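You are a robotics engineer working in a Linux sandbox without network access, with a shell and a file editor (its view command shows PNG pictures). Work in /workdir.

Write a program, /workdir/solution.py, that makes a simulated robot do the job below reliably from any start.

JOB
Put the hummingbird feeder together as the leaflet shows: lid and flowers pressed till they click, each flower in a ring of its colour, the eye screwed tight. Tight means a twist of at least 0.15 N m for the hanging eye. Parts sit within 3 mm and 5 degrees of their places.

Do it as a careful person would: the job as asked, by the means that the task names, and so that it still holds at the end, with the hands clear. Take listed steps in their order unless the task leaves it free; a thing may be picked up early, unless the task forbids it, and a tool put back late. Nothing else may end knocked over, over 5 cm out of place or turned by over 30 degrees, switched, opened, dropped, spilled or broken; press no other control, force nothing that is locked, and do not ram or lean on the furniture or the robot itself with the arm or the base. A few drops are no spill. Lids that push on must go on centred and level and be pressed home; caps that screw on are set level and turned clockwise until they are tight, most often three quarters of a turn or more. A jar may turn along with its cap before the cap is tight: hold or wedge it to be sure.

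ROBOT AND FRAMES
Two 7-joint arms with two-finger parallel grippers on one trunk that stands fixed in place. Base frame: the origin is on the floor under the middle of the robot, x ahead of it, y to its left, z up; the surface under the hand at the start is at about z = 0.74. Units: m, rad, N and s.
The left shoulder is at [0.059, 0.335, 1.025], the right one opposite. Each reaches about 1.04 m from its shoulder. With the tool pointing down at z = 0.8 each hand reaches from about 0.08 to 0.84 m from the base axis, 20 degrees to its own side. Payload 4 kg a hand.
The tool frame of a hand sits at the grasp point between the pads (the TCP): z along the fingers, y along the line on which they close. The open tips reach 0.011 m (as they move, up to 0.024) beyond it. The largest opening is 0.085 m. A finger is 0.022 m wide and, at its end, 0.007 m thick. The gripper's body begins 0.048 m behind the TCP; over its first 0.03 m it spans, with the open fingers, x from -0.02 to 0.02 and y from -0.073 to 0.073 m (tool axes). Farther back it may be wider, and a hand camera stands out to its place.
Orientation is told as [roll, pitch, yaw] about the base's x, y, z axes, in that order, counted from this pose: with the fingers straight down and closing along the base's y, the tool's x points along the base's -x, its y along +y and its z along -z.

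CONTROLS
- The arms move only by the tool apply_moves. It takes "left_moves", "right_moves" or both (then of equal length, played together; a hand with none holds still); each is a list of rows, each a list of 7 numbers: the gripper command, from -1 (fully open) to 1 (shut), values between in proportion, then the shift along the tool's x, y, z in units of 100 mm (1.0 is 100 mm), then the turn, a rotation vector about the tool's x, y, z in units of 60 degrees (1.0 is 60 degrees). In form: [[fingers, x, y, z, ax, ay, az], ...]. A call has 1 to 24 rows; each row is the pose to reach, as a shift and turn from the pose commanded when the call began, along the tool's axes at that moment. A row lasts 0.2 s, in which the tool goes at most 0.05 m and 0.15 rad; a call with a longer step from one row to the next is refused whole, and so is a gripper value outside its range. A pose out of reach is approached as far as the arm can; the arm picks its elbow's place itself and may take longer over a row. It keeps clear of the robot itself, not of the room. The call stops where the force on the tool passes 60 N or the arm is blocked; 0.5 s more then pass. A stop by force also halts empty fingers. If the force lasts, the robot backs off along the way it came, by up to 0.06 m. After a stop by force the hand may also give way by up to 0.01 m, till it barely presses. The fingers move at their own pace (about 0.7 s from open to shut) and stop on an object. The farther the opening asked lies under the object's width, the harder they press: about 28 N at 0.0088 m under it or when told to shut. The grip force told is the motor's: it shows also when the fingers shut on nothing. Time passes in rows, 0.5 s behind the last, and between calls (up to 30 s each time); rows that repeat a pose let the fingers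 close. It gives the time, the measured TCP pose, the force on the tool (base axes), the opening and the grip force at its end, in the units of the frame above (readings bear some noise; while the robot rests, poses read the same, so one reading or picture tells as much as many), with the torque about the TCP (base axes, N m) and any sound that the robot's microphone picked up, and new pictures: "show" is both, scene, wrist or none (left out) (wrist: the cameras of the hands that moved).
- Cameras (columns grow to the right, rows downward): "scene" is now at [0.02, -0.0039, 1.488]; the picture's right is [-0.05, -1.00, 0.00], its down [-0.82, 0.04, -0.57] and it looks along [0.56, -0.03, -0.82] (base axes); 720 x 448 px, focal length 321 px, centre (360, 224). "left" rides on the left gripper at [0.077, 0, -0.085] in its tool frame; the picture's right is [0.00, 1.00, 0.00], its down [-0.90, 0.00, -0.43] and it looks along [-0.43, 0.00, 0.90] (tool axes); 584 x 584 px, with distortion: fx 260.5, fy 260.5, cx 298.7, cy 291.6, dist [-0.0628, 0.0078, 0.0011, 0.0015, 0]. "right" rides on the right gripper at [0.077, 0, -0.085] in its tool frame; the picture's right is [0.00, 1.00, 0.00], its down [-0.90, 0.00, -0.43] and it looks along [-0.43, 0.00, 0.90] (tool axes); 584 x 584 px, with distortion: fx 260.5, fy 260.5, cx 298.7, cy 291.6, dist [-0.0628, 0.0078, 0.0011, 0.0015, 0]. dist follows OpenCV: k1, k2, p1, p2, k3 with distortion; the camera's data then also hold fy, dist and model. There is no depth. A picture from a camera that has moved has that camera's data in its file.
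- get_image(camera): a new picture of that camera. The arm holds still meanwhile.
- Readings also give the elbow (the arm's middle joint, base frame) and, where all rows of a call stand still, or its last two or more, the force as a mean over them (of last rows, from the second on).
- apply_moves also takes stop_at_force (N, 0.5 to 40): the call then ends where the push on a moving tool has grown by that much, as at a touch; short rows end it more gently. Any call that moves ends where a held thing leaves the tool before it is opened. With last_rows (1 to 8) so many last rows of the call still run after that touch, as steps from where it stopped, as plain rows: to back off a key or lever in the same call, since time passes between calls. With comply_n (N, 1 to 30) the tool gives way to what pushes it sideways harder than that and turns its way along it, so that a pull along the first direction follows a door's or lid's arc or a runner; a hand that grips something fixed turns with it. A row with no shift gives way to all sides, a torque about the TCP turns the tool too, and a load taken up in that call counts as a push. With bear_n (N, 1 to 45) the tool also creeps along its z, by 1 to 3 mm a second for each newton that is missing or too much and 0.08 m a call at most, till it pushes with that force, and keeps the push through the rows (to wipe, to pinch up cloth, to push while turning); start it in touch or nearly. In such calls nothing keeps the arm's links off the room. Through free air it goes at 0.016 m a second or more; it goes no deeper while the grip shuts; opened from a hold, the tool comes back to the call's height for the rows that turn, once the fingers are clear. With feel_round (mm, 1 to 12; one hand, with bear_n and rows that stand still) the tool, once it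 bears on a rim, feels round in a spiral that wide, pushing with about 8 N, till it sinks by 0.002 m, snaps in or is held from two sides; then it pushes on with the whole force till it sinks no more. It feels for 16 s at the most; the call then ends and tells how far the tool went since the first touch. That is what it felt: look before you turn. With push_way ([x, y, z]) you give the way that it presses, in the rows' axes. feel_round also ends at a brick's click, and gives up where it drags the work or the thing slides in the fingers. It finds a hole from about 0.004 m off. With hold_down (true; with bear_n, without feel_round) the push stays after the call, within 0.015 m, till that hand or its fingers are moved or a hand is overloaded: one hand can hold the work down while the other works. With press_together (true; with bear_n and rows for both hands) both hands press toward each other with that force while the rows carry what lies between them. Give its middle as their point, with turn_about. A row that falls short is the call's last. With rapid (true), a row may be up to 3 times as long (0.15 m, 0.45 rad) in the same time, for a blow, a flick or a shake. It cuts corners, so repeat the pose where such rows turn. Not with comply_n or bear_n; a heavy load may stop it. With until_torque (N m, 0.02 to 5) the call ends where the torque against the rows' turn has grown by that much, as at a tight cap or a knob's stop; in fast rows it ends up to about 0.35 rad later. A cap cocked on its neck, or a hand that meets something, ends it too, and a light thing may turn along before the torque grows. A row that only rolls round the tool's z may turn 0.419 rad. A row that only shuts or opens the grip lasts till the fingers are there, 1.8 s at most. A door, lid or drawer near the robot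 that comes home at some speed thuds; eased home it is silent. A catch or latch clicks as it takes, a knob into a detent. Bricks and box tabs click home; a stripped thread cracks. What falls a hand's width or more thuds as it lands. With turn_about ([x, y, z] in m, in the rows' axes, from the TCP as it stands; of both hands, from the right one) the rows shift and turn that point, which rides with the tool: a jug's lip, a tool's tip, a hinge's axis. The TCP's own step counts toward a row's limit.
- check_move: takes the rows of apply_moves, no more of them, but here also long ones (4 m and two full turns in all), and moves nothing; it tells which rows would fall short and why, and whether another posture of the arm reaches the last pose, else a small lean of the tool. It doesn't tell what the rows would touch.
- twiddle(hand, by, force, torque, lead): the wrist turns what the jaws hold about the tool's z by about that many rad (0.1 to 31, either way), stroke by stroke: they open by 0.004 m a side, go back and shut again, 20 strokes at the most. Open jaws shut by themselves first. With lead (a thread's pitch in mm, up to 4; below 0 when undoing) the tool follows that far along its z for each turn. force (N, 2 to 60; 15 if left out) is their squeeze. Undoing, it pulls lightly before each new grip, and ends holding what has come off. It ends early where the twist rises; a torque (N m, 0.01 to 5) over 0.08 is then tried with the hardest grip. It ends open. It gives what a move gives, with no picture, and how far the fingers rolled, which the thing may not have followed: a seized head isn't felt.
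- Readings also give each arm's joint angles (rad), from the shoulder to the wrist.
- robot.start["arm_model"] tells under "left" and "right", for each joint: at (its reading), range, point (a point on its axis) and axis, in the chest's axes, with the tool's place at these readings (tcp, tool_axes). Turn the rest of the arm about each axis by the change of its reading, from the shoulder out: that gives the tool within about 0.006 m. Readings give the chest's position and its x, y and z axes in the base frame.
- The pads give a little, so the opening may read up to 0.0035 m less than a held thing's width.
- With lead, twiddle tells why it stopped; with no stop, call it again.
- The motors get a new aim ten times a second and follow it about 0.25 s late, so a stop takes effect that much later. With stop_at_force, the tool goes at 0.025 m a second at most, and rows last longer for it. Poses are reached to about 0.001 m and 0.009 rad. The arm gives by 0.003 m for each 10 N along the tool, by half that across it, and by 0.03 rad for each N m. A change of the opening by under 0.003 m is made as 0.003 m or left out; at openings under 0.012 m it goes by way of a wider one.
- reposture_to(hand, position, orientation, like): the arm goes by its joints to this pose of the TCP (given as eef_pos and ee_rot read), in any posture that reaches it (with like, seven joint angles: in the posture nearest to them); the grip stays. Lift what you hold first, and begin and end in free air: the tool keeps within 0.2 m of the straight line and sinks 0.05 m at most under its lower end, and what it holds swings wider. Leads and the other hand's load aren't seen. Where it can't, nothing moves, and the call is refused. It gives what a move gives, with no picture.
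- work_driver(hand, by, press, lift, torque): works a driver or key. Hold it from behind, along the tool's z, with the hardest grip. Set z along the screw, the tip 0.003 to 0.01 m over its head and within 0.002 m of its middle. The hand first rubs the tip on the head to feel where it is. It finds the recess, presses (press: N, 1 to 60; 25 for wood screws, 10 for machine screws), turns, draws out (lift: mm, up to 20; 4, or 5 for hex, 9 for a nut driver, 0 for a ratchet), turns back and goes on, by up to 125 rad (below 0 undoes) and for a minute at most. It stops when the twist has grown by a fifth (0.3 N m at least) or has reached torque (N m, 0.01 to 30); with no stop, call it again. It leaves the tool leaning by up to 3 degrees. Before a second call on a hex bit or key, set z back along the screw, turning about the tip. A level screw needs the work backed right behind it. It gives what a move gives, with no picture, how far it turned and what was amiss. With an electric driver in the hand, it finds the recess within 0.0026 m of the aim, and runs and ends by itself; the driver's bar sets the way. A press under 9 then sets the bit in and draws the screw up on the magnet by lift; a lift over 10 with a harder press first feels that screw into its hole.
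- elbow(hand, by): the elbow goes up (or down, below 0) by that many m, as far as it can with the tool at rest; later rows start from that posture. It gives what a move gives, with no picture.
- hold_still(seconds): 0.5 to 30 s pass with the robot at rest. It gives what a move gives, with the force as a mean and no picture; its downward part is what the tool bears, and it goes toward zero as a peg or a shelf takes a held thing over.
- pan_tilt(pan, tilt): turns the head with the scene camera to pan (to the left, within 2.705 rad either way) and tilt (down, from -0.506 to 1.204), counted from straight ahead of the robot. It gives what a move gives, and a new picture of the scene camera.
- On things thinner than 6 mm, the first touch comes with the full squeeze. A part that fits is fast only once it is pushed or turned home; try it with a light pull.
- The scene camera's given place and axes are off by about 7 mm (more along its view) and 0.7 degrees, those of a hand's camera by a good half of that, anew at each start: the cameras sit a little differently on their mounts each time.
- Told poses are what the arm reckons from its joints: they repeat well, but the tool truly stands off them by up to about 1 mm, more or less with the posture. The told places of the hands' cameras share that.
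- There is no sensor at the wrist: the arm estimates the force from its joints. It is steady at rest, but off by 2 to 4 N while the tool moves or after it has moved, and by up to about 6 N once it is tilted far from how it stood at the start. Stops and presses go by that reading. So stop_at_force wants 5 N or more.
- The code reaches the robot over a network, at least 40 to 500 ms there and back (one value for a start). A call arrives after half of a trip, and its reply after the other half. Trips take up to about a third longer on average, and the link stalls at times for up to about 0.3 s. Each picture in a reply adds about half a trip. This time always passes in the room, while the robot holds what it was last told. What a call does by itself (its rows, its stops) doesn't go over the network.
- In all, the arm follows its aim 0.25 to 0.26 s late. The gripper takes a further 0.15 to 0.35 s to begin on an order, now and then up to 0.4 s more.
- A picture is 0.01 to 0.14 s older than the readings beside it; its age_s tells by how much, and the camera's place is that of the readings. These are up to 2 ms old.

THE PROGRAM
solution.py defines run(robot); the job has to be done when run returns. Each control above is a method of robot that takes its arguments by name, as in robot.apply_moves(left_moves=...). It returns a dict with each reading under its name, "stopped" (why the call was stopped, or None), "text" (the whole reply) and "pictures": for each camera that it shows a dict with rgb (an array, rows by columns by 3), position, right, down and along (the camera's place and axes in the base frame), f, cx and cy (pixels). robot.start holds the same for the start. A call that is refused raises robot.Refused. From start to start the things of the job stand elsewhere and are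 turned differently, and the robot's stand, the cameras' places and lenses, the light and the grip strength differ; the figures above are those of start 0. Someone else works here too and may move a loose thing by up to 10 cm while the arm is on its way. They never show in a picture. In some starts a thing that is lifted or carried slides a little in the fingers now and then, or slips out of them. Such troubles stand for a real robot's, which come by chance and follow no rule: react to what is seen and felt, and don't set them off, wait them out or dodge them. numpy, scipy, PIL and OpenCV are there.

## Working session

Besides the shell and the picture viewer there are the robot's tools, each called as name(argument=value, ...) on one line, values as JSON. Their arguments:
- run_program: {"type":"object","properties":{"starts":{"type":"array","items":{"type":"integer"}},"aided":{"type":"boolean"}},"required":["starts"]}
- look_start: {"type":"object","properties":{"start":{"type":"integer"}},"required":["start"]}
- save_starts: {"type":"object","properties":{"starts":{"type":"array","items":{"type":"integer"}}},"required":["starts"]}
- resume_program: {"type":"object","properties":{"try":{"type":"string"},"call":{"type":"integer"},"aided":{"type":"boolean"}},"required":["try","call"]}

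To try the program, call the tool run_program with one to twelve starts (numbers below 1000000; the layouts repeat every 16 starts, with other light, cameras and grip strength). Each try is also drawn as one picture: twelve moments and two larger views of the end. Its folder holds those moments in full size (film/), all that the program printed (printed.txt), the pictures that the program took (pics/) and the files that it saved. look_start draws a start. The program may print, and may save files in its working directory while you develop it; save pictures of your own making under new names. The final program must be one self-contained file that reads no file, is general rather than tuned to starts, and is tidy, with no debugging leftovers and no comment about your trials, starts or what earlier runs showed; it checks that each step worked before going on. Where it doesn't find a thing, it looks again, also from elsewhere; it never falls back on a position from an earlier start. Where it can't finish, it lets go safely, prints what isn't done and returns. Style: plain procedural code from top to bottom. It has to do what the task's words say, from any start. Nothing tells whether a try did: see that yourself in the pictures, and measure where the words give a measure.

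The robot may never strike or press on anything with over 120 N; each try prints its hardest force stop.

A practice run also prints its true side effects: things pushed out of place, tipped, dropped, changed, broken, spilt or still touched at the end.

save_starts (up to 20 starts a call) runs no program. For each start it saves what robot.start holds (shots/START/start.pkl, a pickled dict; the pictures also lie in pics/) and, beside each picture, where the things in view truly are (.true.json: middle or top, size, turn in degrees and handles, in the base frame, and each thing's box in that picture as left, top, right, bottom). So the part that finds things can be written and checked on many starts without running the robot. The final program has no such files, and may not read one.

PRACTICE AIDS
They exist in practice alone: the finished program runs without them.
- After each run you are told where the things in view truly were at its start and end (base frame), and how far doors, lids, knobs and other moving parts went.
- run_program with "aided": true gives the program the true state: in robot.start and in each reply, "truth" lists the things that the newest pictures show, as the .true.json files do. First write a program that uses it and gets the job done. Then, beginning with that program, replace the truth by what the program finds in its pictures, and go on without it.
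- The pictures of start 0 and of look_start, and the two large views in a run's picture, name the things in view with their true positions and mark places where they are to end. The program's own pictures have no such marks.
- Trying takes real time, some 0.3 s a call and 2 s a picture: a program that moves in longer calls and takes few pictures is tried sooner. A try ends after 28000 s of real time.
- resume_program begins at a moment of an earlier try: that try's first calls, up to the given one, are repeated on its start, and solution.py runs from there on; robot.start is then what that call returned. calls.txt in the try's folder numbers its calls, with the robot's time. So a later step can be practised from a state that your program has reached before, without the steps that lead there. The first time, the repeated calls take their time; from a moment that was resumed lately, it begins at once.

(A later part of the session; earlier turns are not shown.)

```bash
cd /workdir && wc -l src/*.py && cat src/10_head.py src/20_geometry.py src/25_shapes.py
```

```text
   83 src/10_head.py
   60 src/20_geometry.py
   99 src/25_shapes.py
  221 src/30_arms.py
  181 src/40_pictures.py
  220 src/45_measuring.py
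  236 src/50_finding.py
  153 src/60_planning.py
  211 src/70_handling.py
  189 src/80_steps.py
 1653 total
"""Puts the hummingbird feeder together as its leaflet shows.

Order: lid, yellow flowers, white flowers, perch ring, spacer tube, ant moat, hanging eye.
Poses are 4x4 matrices in the base frame. A part's own frame has its origin in the middle
of its foot and its z along the axis that stands upright in the finished feeder.
"""
from collections import Counter
from itertools import product
from types import SimpleNamespace

import cv2
import numpy as np
from numpy.linalg import inv, norm
from scipy.optimize import least_squares, minimize
from scipy.spatial.transform import Rotation

HANDS = ("left", "right")
SIDE = {"left": 1.0, "right": -1.0}
OTHER = {"left": "right", "right": "left"}
UP = np.array([0.0, 0.0, 1.0])
TOOL_DOWN = np.diag([-1.0, 1.0, -1.0])
THIRD, SIXTH = 2 * np.pi / 3, np.pi / 3
ALL_ROUND = np.radians(np.arange(0, 360, 15))
# How far a measurement may move a pose: along x, y and z, and about them.
ANY_SHIFT, ANY_POSE = np.array([0.02, 0.02, 0.02, 0, 0, 0]), np.array([0.02, 0.02, 0.02, 0.05, 0.05, 0.3])

# The robot.
UPPER_ARM, FOREARM, WRIST_TO_TCP = 0.4208, 0.3143, 0.3095
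JOINT_LIMITS = np.array([3.05, 2.19, 3.05, 2.53, 3.05, 2.04, 3.05])
REACH = 0.715
FULL_OPENING = 0.085
GAPE, RELEASE = 0.018, 0.011  # how much wider than a part the fingers open to take it, and to let it go
CAMERA_IN_TOOL = np.array([0.077, 0.0, -0.085])
FULL_LEAN = 0.68  # at this lean the hand's camera looks straight down on what the fingers hold
CARRY_Z = 0.92  # a held part is clear of the rod and of everything on the table
TRAVEL_Z = 1.0  # so is a hand that swings by its joints
LOOKING_Z = 1.04  # the camera's height for a close look, with the hand clear of everything

# The feeder.
TABLE = 0.74
LID_TOP = TABLE + 0.037
ROD_TOP = TABLE + 0.12
PORT_CIRCLE = 0.05
THREAD_PITCH = 0.00115
TIGHT = 0.35  # the twist that ends the screwing: well over the 0.15 N m asked, since its reading is noisy
# Round edges that can be measured from above: their height on the part, and the radii between which they lie.
RING, DOT, DISH_RIM = (0.011, 0.0085, 0.012), (0.0215, 0.0005, 0.0035), (0.032, 0.069, 0.075)
# The large parts as seen from above: their tone, its height, and the radii between which it lies.
LARGE = {"dish": ("white", 0.028, 0.03, 0.072), "lid": ("red", 0.011, 0.03, 0.075),
         "perch": ("dark", 0.004, 0.092, 0.099)}

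# For each part: its tone and a round edge on top; the width that the fingers take, the height of their lowest
# corner and the ways they may face; the height of its seat over the table and how far above that it meets the rod
# or its hole; the force that clicks it home; and the tilts at which it can rest. A part that rests at a tilt with
# a grip given, as (height on its axis, width), is picked up there and passed to the other hand.
FLOWER = dict(mark=DOT, width=0.025, corner=0.0145, bearings=ALL_ROUND, seat=0.0245, entry=0.012, click=18,
              rests={0: None, 53: None, 90: (-0.0025, 0.008), 180: (0.0025, 0.008)})
PARTS = {kind: SimpleNamespace(**facts) for kind, facts in {
    "lid": dict(mark=(0.024, 0.0035, 0.0155), width=0.028, corner=0.013, bearings=ALL_ROUND,
                seat=0.026, entry=0.094, click=20),
    "yellow flower": dict(FLOWER, tone="yellow"),
    "white flower": dict(FLOWER, tone="white"),
    "perch": dict(mark=(0.014, 0.014, 0.0205), width=0.038, corner=0.002, bearings=SIXTH + THIRD * np.arange(3),
                  seat=0.0365, entry=0.0135, click=0),
    "spacer": dict(tone="black", mark=(0.035, 0.0035, 0.0105), width=0.018, corner=0.016, bearings=ALL_ROUND,
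                   seat=0.05, entry=0.07, click=0, rests={0: None, 90: (0.0, 0.018)}),
    "moat": dict(tone="red", mark=(0.024, 0.025, 0.0295), width=0.056, corner=0.008, bearings=ALL_ROUND,
                 seat=0.085, entry=0.035, click=0, rests={0: None, 90: (-0.005, 0.056)}),
    "eye": dict(tone="yellow", mark=None, width=0.006, corner=0.024, bearings=np.array([0, np.pi]),
                seat=0.116, entry=0.004, click=0, rests={0: None, 108: (0.006, 0.026)}),
}.items()}
BORE = 10  # square mm of dark in a yellow disc that mark it as a thumb nut
STEPS = ["lid"] + 3 * ["yellow flower"] + 3 * ["white flower"] + ["perch", "spacer", "moat", "eye"]
TRIES = 6
FLOWERS = ("yellow flower", "white flower")

bot = SimpleNamespace()


class Trouble(Exception):
    """A step went wrong in a way that another attempt may put right."""


# ---------------------------------------------------------------- geometry

def frame(position=(0, 0, 0), rotvec=(0, 0, 0)):
    pose = np.eye(4)
    pose[:3, :3] = Rotation.from_rotvec(rotvec).as_matrix()
    pose[:3, 3] = position
    return pose


def shifted(pose, shift):
    return frame(shift) @ pose


def nudged(pose, change):
    """The pose after a shift and a turn about its own origin, both given along the base's axes."""
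    return frame(pose[:3, 3] + change[:3], change[3:]) @ shifted(pose, -pose[:3, 3])


def apply(pose, points):
    return np.asarray(points) @ pose[:3, :3].T + pose[:3, 3]


def rotvec_of(pose):
    return Rotation.from_matrix(pose[:3, :3]).as_rotvec()


def heading(angle):
    return np.stack([np.cos(angle), np.sin(angle), np.zeros_like(angle)], axis=-1)


def bearing_of(vector):
    return np.arctan2(vector[1], vector[0])


def tilt_of(pose):
    return np.arccos(np.clip(pose[2, 2], -1, 1))


def apart(a, b):
    """The level distance between two poses."""
    return norm(a[:2, 3] - b[:2, 3])


def wrapped(angle, period=2 * np.pi):
    return (angle + period / 2) % period - period / 2


def tool_pose(position, bearing, lean):
    """Fingers down, the camera's side toward the bearing, the wrist leaning away from that side."""
    return frame(position, bearing * UP) @ frame(rotvec=(0, -lean, 0)) @ frame(rotvec=(np.pi, 0, 0))


def camera_over(point, height, pose, back=0.0, left=0.0):
    """The pose with the same orientation that has the hand's camera at that height over the point,
    or drawn back from there toward the wrist, or to the left."""
    ahead = heading(bearing_of(pose[:3, 0]))
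    camera = np.append(point[:2], height) - back * ahead + left * np.cross(UP, ahead)
    return shifted(pose, camera - apply(pose, CAMERA_IN_TOOL))


# ---------------------------------------------------------------- shapes

def turned(*profile):
    """Points on a convex solid of revolution, from (radius, height) pairs in mm."""
    rings = [radius * heading(np.linspace(0, 2 * np.pi, 10 + int(radius), endpoint=False)) + height * UP
             for radius, height in profile]
    return np.vstack(rings) / 1000


def wire(path, radius):
    """Convex pieces of a wire that runs through the points of the path, all in mm."""
    ball = np.vstack([turned((radius, 0), (0.7 * radius, 0.7 * radius), (0.7 * radius, -0.7 * radius)),
                      np.outer([radius, -radius], UP) / 1000])[::2]
    return [np.vstack([ball + a / 1000, ball + b / 1000]) for a, b in zip(path, path[1:])]


def spokes_and_rim():
    rim = wire(96 * heading(np.linspace(0, 2 * np.pi, 37)) + 2.5 * UP, 2.5)
    spokes = [wire(np.outer(np.linspace(21, 96, 16), heading(k * THIRD)) + 2.5 * UP, 2.5) for k in range(3)]
    return rim + sum(spokes, [])


# Each part as a list of convex pieces.
FLOWER_SHAPE = [turned((10, 12.5), (13.7, 19), (13.7, 25)), turned((2.5, 0), (4, 3), (4, 12))]
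EYE_LOOP = wire(13.3 * heading(np.linspace(0, 2 * np.pi, 13))[:, [0, 2, 1]] + 31 * UP, 2.8)
SHAPES = {
    "dish": [turned((64, 0), (72, 32)), turned(*[(3.5, height) for height in range(30, 121, 6)])],
    "lid": [turned((14, 11), (14, 24)), turned((76, 0), (76, 11))],
    "yellow flower": FLOWER_SHAPE,
    "white flower": FLOWER_SHAPE,
    "perch": [turned((19, 0), (19, 14))] + spokes_and_rim(),
    "spacer": [turned((9, 0), (9, 12), (9, 24), (9, 35))],
    "moat": [turned((28, 0), (28, 12), (28, 24))],
    "eye": [turned((13, 0), (13, 16))] + EYE_LOOP,
    "eye's top": [turned((13, 15), (13, 16))] + EYE_LOOP,
}


def points_of(kind, pose):
    return apply(pose, np.vstack(SHAPES[kind]))


def middle_of(kind, pose):
    points = points_of(kind, pose)
    return (points.min(axis=0) + points.max(axis=0)) / 2


def resting(kind, place, tilt=0.0, turn=0.0):
    """The pose of a part that rests at that tilt, with its middle over the place and its lowest point on it."""
    pose = frame(rotvec=turn * UP) @ frame(rotvec=(tilt, 0, 0))
    return shifted(pose, place - np.append(middle_of(kind, pose)[:2], points_of(kind, pose)[:, 2].min()))


def ports_of(lid, height):
    """The middles of the lid's six ports; the even ones have the yellow rings."""
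    return apply(lid, PORT_CIRCLE * heading(SIXTH * np.arange(6)) + height * UP)


def port_at(pose):
    """The port nearest to a pose that is given in the lid's own frame."""
    return int(np.rint(bearing_of(pose[:3, 3]) / SIXTH)) % 6


def finger_reach(opening):
    """How far the finger tips lie beyond the TCP."""
    return np.sqrt(0.05715 ** 2 - (opening / 2 - 0.0049) ** 2) - 0.0325


def hand_boxes(opening):
    """The hand as boxes in the tool frame, each as its lowest and its highest corner."""
    pad, tip = opening / 2, finger_reach(opening)
    finger = np.array([[[-0.011, pad, tip - 0.015], [0.011, pad + 0.009, tip]],
                       [[-0.011, pad, tip - 0.037], [0.011, pad + 0.014, tip - 0.015]],
                       [[-0.02, pad - 0.004, -0.048], [0.02, pad + 0.04, tip - 0.036]]])
    body = np.array([[[-0.02, -0.073, -0.1], [0.02, 0.073, -0.048]],
                     [[-0.058, -0.02, -0.118], [-0.02, 0.02, -0.082]],
                     [[0.03, -0.014, -0.118], [0.096, 0.014, -0.085]],
                     [[0.03, -0.046, -0.17], [0.075, 0.046, -0.135]],
                     [[-0.042, -0.042, -0.36], [0.042, 0.042, -0.1]]])
    return np.sort(np.concatenate([finger, finger * [1, -1, 1], body]), axis=1)


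def box_points(boxes, count):
    shares = np.stack(np.meshgrid(*[np.linspace(0, 1, count)] * 3), axis=-1).reshape(-1, 3)
    return boxes[:, :1] + shares * (boxes[:, 1:] - boxes[:, :1])


def hand_points(pose, opening):
    return apply(pose, box_points(hand_boxes(opening), 4).reshape(-1, 3))


def clearance(pose, opening, obstacles):
    """The least distance between the hand and the obstacles' points."""
    near = apply(inv(pose), obstacles[norm(obstacles - apply(pose, [0, 0, -0.06]), axis=1) < 0.16])
    boxes = hand_boxes(opening)
    beyond = np.maximum(np.maximum(boxes[:, :1] - near, near - boxes[:, 1:]), 0)
    return np.sqrt(np.sum(beyond ** 2, axis=2).min(initial=1.0))
```

```bash
cd /workdir && cat src/30_arms.py src/40_pictures.py
```

```text
# ---------------------------------------------------------------- arms

def shoulder(hand):
    return np.array([0.059, 0.335 * SIDE[hand], 1.025])


def outward(hand, point):
    return bearing_of(point - shoulder(hand))


def shoulder_to_wrist(hand, pose):
    return apply(pose, [0, 0, -WRIST_TO_TCP]) - shoulder(hand)


def nearer_hand(point):
    return "left" if point[1] > -0.02 else "right"


def zyz_angles(rotations):
    return np.stack([np.arctan2(rotations[:, 1, 2], rotations[:, 0, 2]),
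                     np.arccos(np.clip(rotations[:, 2, 2], -1, 1)),
                     np.arctan2(rotations[:, 2, 1], -rotations[:, 2, 0])], axis=1)


def postures(hand, pose):
    """Joint angles that reach the pose, for several swings of the elbow, with a cost for each: infinite where the
    pose is out of reach. The wrist always bends the same way, since it can't be flipped over with a load."""
    swings = np.radians([5, 15, 25, 35, 45, 55])
    line = shoulder_to_wrist(hand, pose)
    span = norm(line)
    if not 0.27 < span < REACH:
        return np.zeros((len(swings), 7)), np.full(len(swings), np.inf)
    along = line / span
    across = np.cross(UP, along) / norm(along[:2])
    to_elbow = (UPPER_ARM ** 2 - FOREARM ** 2 + span ** 2) / (2 * span)
    bulge = np.outer(np.cos(swings), np.cross(along, across)) + np.outer(np.sin(swings), SIDE[hand] * across)
    elbows = to_elbow * along + np.sqrt(UPPER_ARM ** 2 - to_elbow ** 2) * bulge
    upper, fore, hinge = elbows / UPPER_ARM, (line - elbows) / FOREARM, np.cross(bulge, along)
    at_shoulder = zyz_angles(np.stack([np.cross(hinge, upper), hinge, upper], axis=2))
    at_elbow = np.arccos(np.sum(upper * fore, axis=1))
    at_wrist = zyz_angles(np.stack([np.cross(hinge, fore), hinge, fore], axis=1) @ pose[:3, :3] * [-1, -1, 1])
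    side = SIDE[hand]
    joints = np.column_stack([at_shoulder, at_elbow, at_wrist]) * [-side, 1, side, 1, side, 1, side]
    spare = (JOINT_LIMITS - np.abs(joints)).min(axis=1)
    off_trunk = norm((shoulder(hand) + np.linspace(elbows, line, 4))[..., :2], axis=2).min(axis=0)
    cost = (np.maximum(0.7 - spare, 0) * 4 + np.maximum(0.6 - joints[:, 5], 0) * 3 + np.abs(swings - 0.4) * 0.5
            + max(span - 0.66, 0) * 15 + np.maximum(0.28 - off_trunk, 0) * 25 + max(-0.45 - side * line[1], 0) * 15)
    return joints, np.where((spare > 0.15) & (off_trunk > 0.18), cost, np.inf)


def lifted(hand, pose):
    """The pose at travelling height, drawn in or pushed out as far as the arm needs there."""
    pose = shifted(pose, max(TRAVEL_Z - pose[2, 3], 0) * UP)
    line = shoulder_to_wrist(hand, pose)
    level = np.sqrt(np.clip(line @ line, 0.32 ** 2, 0.68 ** 2) - line[2] ** 2)
    return shifted(pose, (level - norm(line[:2])) * heading(bearing_of(line)))


def best_posture(hand, poses):
    """The cost of passing through the poses in one posture, and that posture's joint angles at the first."""
    joints, costs = zip(*(postures(hand, pose) for pose in poses))
    total = np.mean(costs, axis=0) + 0.3 * np.ptp(joints, axis=0).max(axis=1) ** 2
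    return total.min(), joints[0][total.argmin()]


def effort(hand, *poses):
    """The cost of coming down from travelling height through the poses; infinite if the arm can't."""
    return best_posture(hand, [lifted(hand, poses[0]), *poses])[0]


def pose_of(hand):
    pose = frame(bot.reply[hand + "_eef_pos"])
    pose[:3, :3] = Rotation.from_euler("xyz", bot.reply[hand + "_ee_rot"]).as_matrix() @ TOOL_DOWN
    return pose


def width_of(hand):
    return bot.reply[hand + "_gripper_width"]


def call(control, **arguments):
    """Works a control of the robot, and notices when a held part is lost."""
    bot.reply = getattr(bot.robot, control)(**arguments)
    bot.sounds += str(bot.reply.get("heard", ""))
    if bot.reply["stopped"]:
        bot.aim = {hand: pose_of(hand) for hand in HANDS}
    for hand, held in bot.held.items():
        if held and width_of(hand) < held.width / 2:
            bot.held[hand] = None
            raise Trouble(f"the {held.kind} slipped out of the {hand} hand")
    return bot.reply


def play(hand, steps, **options):
    """Plays rows given as (shift, rotation vector) in the tool's axes. Returns why they stopped, if they did."""
    fingers = 1 - 2 * bot.opening[hand] / FULL_OPENING
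    rows = [[float(v) for v in (fingers, *(shift * 10), *(turn / np.radians(60)))] for shift, turn in steps]
    return call("apply_moves", **{hand + "_moves": rows}, **options)["stopped"]


def rest(hand, rows=1, **options):
    return play(hand, [(np.zeros(3), np.zeros(3))] * rows, **options)


def move(hand, target, step=0.04, swing=0.14, **options):
    """Moves the tool in a straight line. Returns why it stopped early, if it did."""
    while True:
        way = inv(bot.aim[hand]) @ target
        shift, turn = way[:3, 3], rotvec_of(way)
        count = int(max(norm(shift) / step, norm(turn) / swing)) + 1
        shares = np.minimum(np.arange(1, min(count + 1, 24) + 1) / count, 1)
        stopped = play(hand, [(shift * share, turn * share) for share in shares], **options)
        aim = bot.aim[hand] @ frame(shift * shares[-1], turn * shares[-1])
        gap = inv(aim) @ pose_of(hand)
        # Rows count from the commanded pose, which isn't told: it is tracked, and drawn toward the measured one.
        astray = stopped or norm(gap[:3, 3]) > 0.003 or norm(rotvec_of(gap)) > 0.03
        bot.aim[hand] = pose_of(hand) if astray else aim @ frame(gap[:3, 3] / 4, rotvec_of(gap) / 4)
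        if stopped or shares[-1] == 1:
            return stopped


def off_by(hand, target):
    gap = inv(target) @ pose_of(hand)
    return max(norm(gap[:3, 3]), 0.05 * norm(rotvec_of(gap)))


def go(hand, target, tolerance=0.004, **options):
    """Moves through free air, and makes sure that the tool has arrived."""
    for _ in range(3):
        if move(hand, target, **options):
            raise Trouble(f"the {hand} hand was stopped: {bot.reply['stopped']}")
        if off_by(hand, target) < tolerance:
            return
    if off_by(hand, target) > 0.004:
        raise Trouble(f"the {hand} hand fell short")


def set_opening(hand, opening):
    if bot.opening[hand] != min(opening, FULL_OPENING):
        bot.opening[hand] = min(opening, FULL_OPENING)
        rest(hand, 2)


def rise(hand):
    here = pose_of(hand)
    if here[2, 3] < CARRY_Z - 0.015:
        move(hand, shifted(here, (CARRY_Z - here[2, 3]) * UP))


def straight_way(hand, target):
    """Poses on a straight line to the target that the arm can follow, turning either way round; None if it can't."""
    here = pose_of(hand)
    short = wrapped(2 * np.arctan2(*Rotation.from_matrix((target @ inv(here))[:3, :3]).as_quat()[2:]))
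    tipping = rotvec_of(inv(frame(rotvec=short * UP) @ here) @ target)
    for turn in (short, short - np.copysign(2 * np.pi, short)):
        change = np.append((target - here)[:3, 3], turn * UP)
        way = [nudged(here, share * change) @ frame(rotvec=share * tipping) for share in np.arange(1, 19) / 18]
        joints, costs = zip(*(postures(hand, pose) for pose in way))
        now = np.broadcast_to(bot.reply[hand + "_joint angles"], joints[0].shape)
        smooth = np.abs(np.diff([now, *joints], axis=0)).max(axis=(0, 2)) < 1
        if np.any(smooth & np.isfinite(np.sum(costs, axis=0))):
            return way[5::6] if abs(turn) > 2.5 else way[-1:]
    return None


def carry_to(hand, target):
    """Carries a load along a straight line, on which it stays upright and low. Returns whether it has arrived."""
    for pose in straight_way(hand, target) or []:
        if move(hand, pose) or off_by(hand, pose) > 0.01:
            break
    return off_by(hand, target) < 0.01


def swing_to(hand, poses):
    """Brings the arm over the first of the poses, in a posture that suits them all. Returns whether it found a way."""
    via = lifted(hand, poses[0])
    cost, joints = best_posture(hand, [via, *poses])
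    if not np.isfinite(cost):
        return False
    if pose_of(hand)[2, 3] < TRAVEL_Z - 0.01:
        move(hand, lifted(hand, pose_of(hand)))
    orientation = Rotation.from_matrix(via[:3, :3] @ TOOL_DOWN).as_euler("xyz")
    try:
        call("reposture_to", hand=hand, position=via[:3, 3].tolist(), orientation=orientation.tolist(),
             like=joints.tolist())
    except bot.robot.Refused:
        return False
    bot.aim[hand] = pose_of(hand)
    return not bot.reply["stopped"]


def park(hand):
    """Takes an empty hand out of the way of the other."""
    place = tool_pose([0.27, 0.48 * SIDE[hand], 1.08], 0.35 * SIDE[hand], 0)
    if off_by(hand, place) > 0.02:
        rise(hand)
        swing_to(hand, [place])
        go(hand, place)


def travel_easiest(hand, ways, alone=True):
    """Of several ways, each an extra cost and a list of poses, takes the easiest that the arm finds, as far as its
    first pose, which lies above the things on the table. Returns that way's poses."""
    if alone:
        park(OTHER[hand])
    rise(hand)
    costs = [extra + effort(hand, *poses) for extra, poses in ways]
    ways = [ways[index][1] for index in np.argsort(costs)[:4] if np.isfinite(costs[index])]
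    at_ease = [tool_pose([0.42, 0.2 * SIDE[hand], TRAVEL_Z], 0, 0)]
    for poses in ways + [at_ease] + ways:
        if bot.held[hand] and carry_to(hand, poses[0]) or swing_to(hand, poses):
            go(hand, poses[0])
            if poses is not at_ease:
                return poses
    raise Trouble(f"the {hand} arm finds no way there")


def travel(hand, *poses, alone=True):
    travel_easiest(hand, [(0, poses)], alone)


# ---------------------------------------------------------------- pictures

def view_from(picture, mount, hidden):
    """A picture with its camera. Colours are put on a scale that spreads out the highlights and the shadows;
    a fourth channel is 0 where the convex pieces in `hidden` cover the picture."""
    told = frame(picture["position"])
    told[:3, :3] = Rotation.from_matrix(np.column_stack([picture[k] for k in ("right", "down", "along")])).as_matrix()
    view = SimpleNamespace(told=told, pose=told @ mount, dist=picture["dist"],
                           focal=np.array([picture["f"], picture["fy"]]),
                           middle=np.array([picture["cx"], picture["cy"]]))
    rgb = cv2.GaussianBlur(picture["rgb"].astype(np.float32), (0, 0), 0.6)
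    free = np.ones(rgb.shape[:2], np.uint8)
    for piece in hidden:
        cv2.fillConvexPoly(free, cv2.convexHull(project(view, piece).astype(np.int32)), 0)
    view.image = np.dstack([np.log((rgb + 10) / (290 - rgb)), cv2.erode(free, np.ones((13, 13)))]).astype(np.float32)
    return view


def unmasked(view):
    return SimpleNamespace(**{**vars(view), "image": np.maximum(view.image, np.float32([-9, -9, -9, 1]))})


def look(hand):
    tool = pose_of(hand)
    hidden = [apply(tool, box) for box in box_points(hand_boxes(width_of(hand))[:7], 3)]
    if bot.held[hand]:
        hidden += [apply(tool @ bot.held[hand].pose, piece) for piece in SHAPES[bot.held[hand].kind]]
    return view_from(bot.robot.get_image(camera=hand)["pictures"][hand], bot.mount[hand], hidden)


def project(view, points):
    local = apply(inv(view.pose), points)
    depth = np.maximum(local[..., 2], 0.3 * norm(local, axis=-1))
    x, y = local[..., 0] / depth, local[..., 1] / depth
    k1, k2, p1, p2, k3 = view.dist
    r2 = x * x + y * y
    radial = 1 + r2 * (k1 + r2 * (k2 + r2 * k3))
    bent = [x * radial + 2 * p1 * x * y + p2 * (r2 + 2 * x * x), y * radial + 2 * p2 * x * y + p1 * (r2 + 2 * y * y)]
    return np.stack(bent, axis=-1) * view.focal + view.middle


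def sample(image, pixels):
    flat = pixels.astype(np.float32).reshape(-1, pixels.shape[-2], 2)
    return cv2.remap(image, flat, None, cv2.INTER_LINEAR).reshape(*pixels.shape[:-1], -1)


def grid(middle, count, pitch):
    """A level square of points around the middle, x along the columns and y along the rows."""
    steps = np.arange(-count, count + 1) * pitch
    return middle + np.stack(np.meshgrid(steps, steps, [0.0]), axis=-1)[:, :, 0]


def on_level(view, points, level):
    """Where the camera's lines of sight through the points meet that height."""
    eye = view.pose[:3, 3]
    return eye + (points - eye) * ((level - eye[2]) / (points[..., 2:] - eye[2]))


def tones(view, middle, count, pitch):
    """The picture as seen from above on a level, with maps from 0 to 1 of the parts' colours.
    Colours are judged against the green of the table top nearby, which evens out light and exposure."""
    below = grid(np.append(view.pose[:2, 3], TABLE), 30, 0.008)
    table = sample(view.image, project(view, below)).reshape(-1, 4)
    table = table[table[:, 3] > 0.9, :3]
    if len(table) < 300:
        raise Trouble("the table top isn't in view")
    green = table @ [-1, 2, -1]
    table = table[green > np.percentile(green, 90) - 0.2]
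    points = grid(middle, count, pitch)
    image = sample(view.image, project(view, points))
    seen = image[..., 3] > 0.99
    red, light, blue = np.moveaxis(image[..., :3] - np.median(table, axis=0), 2, 0)
    warm, yellow = red - light, light - blue
    hue = yellow - 0.7 * warm
    plain = (seen & (np.abs(warm) < 0.2) & (np.abs(yellow) < 0.25) & (np.abs(light + 0.2) < 0.9)).astype(np.float32)
    box = (int(0.08 / pitch),) * 2
    light = light - cv2.blur(light * plain, box) / (cv2.blur(plain, box) + 0.02)

    def ramp(value, threshold, width):
        return np.clip((value - threshold) / width + 0.5, 0, 1) * seen

    bright = ramp(light, 0.55, 0.4) * ramp(-warm, -0.8, 0.2)
    return {"points": points, "seen": seen.astype(np.float32), "table": plain, "hue": hue, "light": light,
            "red": ramp(warm - 0.7 * yellow, 0.75, 0.4),
            "yellow": ramp(hue, 0.2, 0.2),
            "white": bright * ramp(-yellow, -0.18, 0.15),
            "bright": np.maximum(bright, ramp(hue, 0.2, 0.2)),
            "dark": ramp(-light, 0.45, 0.7) * ramp(-warm, -0.75, 0.2),
            "black": ramp(1.5 * warm - light, 0.95, 0.5) * ramp(-warm, -0.6, 0.2) * ramp(-yellow, -0.25, 0.15)}


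def ring_mean(values, seen, inner, outer):
    """For each pixel, the mean of the values that are seen in a ring round it; radii in pixels."""
    radius = norm(grid(np.zeros(3), int(outer), 1.0), axis=2)
    ring = ((inner <= radius) & (radius <= outer)).astype(np.float32)
    total, count = (cv2.filter2D(image, -1, ring / ring.sum(), borderType=cv2.BORDER_CONSTANT)
                    for image in (values, seen))
    return total / np.maximum(count, 0.65)


def spot_large(view, kind):
    """The place of the dish, lid or perch on the table, and how clearly it shows: about 1 at best."""
    tone, height, inner, outer = LARGE[kind]
    pitch = 0.002
    maps = tones(view, np.append(view.pose[:2, 3], TABLE + height), 190, pitch)
    score = ring_mean(maps[tone], maps["seen"], inner / pitch, outer / pitch)
    score -= ring_mean(maps[tone], maps["seen"], outer / pitch + 2, outer / pitch + 6)
    best = np.unravel_index(score.argmax(), score.shape)
    return maps["points"][best] - height * UP, score[best]


def spot_small(view):
    """The flowers, spacers, moats and eyes that the picture seems to show, as (kind, rough middle)."""
    pitch = 0.001
    maps = tones(view, np.append(view.pose[:2, 3], TABLE + 0.016), 300, pitch)
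    found = []
    for tone, thinnest in (("bright", 3), ("yellow", 3), ("white", 7), ("black", 7), ("red", 7)):
        mask = cv2.morphologyEx((maps[tone] > 0.5).astype(np.uint8), cv2.MORPH_OPEN,
                                cv2.getStructuringElement(cv2.MORPH_ELLIPSE, (thinnest, thinnest)))
        for outline in cv2.findContours(mask, cv2.RETR_LIST, cv2.CHAIN_APPROX_NONE)[0]:
            (column, row), radius = cv2.minEnclosingCircle(outline)
            area = -cv2.contourArea(outline, oriented=True)
            if not 4 < radius < 42 or area < 1.1 * radius ** 2:
                continue
            around = np.array([column, row]) + (radius + 5) * heading(np.linspace(0, 2 * np.pi, 36))[None, :, :2]
            outside = {name: sample(maps[name], around).mean() for name in ("seen", "table", "red", "white", "light")}
            within = cv2.fillPoly(np.zeros_like(mask), [outline], 1) > 0
            inside = {name: maps[name][within].mean() for name in ("hue", "dark", "light")}
            inside["hole"] = hole_area(maps, column, row)
            kind = small_kind(tone, radius, area, inside, outside)
            if kind and outside["seen"] > 0.85:
                found.append((kind, maps["points"][int(row), int(column)]))
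    return found


def hole_area(maps, column, row):
    """How many pixels near that one are as dark as a hole. A flower has only a small dot; a thumb nut, which
    looks much like it, has a bore."""
    return np.sum(cv2.getRectSubPix(maps["light"], (13, 13), (column, row)) < -0.5)


def small_kind(tone, radius, area, inside, outside):
    """What a patch of colour may be, from its size in mm and from what lies in it and round it."""
    if tone == "red":
        return "moat" if radius > 24 and outside["table"] > 0.4 else None
    if tone == "black":
        return "spacer" if radius < 27 and inside["light"] < -1.1 and outside["table"] > 0.6 else None
    if outside["white"] > 0.4 or area < 330 or inside["hue"] < -0.55:
        return None
    if radius > 18 and inside["dark"] > 0.1 and inside["hue"] > 0:
        return "eye" if radius < 32 and outside["table"] + outside["red"] > 0.3 else None
    distinct = inside["hue"] > 0.4 or inside["light"] - outside["light"] > 1.05 or area > 2.25 * radius ** 2
    return flower_of(inside["hue"]) if distinct and radius < 23 and inside["hole"] < BORE else None


def flower_of(hue):
    return "yellow flower" if hue > -0.07 else "white flower"


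def round_centre(view, guess, inner, outer, search):
    """The common centre of the round edges between two radii, on the level of the guess, whatever their colours.
    Also tells for what share of the way round the clearest of them shows."""
    pixel = norm(guess - view.pose[:3, 3]) / view.focal[0]
    pitch = pixel / 2
    count = int((outer + search) / pitch) + 12
    flat = sample(view.image, project(view, grid(guess, count, pitch)))
    radii = np.arange(inner, outer + pixel / 2, 0.8 * pixel)
    spokes = radii[:, None, None] * heading(np.linspace(0, 2 * np.pi, 40, endpoint=False))[:, :2] / pitch
    centre = np.zeros(3)
    for steps, step in ((int(search / pixel) + 1, pixel), (3, pixel / 3), (3, pixel / 9)):
        centres = grid(centre, steps, step).reshape(-1, 3)
        rings = sample(flat, (count + centres[:, None, None, :2] / pitch + spokes).reshape(len(centres), -1, 2))
        rings = rings.reshape(len(centres), len(radii), -1, 4)
        slopes = np.diff(rings[..., :3], axis=1) * (np.minimum(rings[:, 1:, :, 3:], rings[:, :-1, :, 3:]) > 0.99)
        slopes /= np.sqrt(np.einsum("...c,...c", slopes, slopes)[..., None] + 0.25 ** 2)
        agreement = np.sum(slopes.mean(axis=2) ** 2, axis=2)
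        best = agreement.sum(axis=1).argmax()
        centre = centres[best]
    return guess + centre, np.sqrt(agreement[best].max())
```

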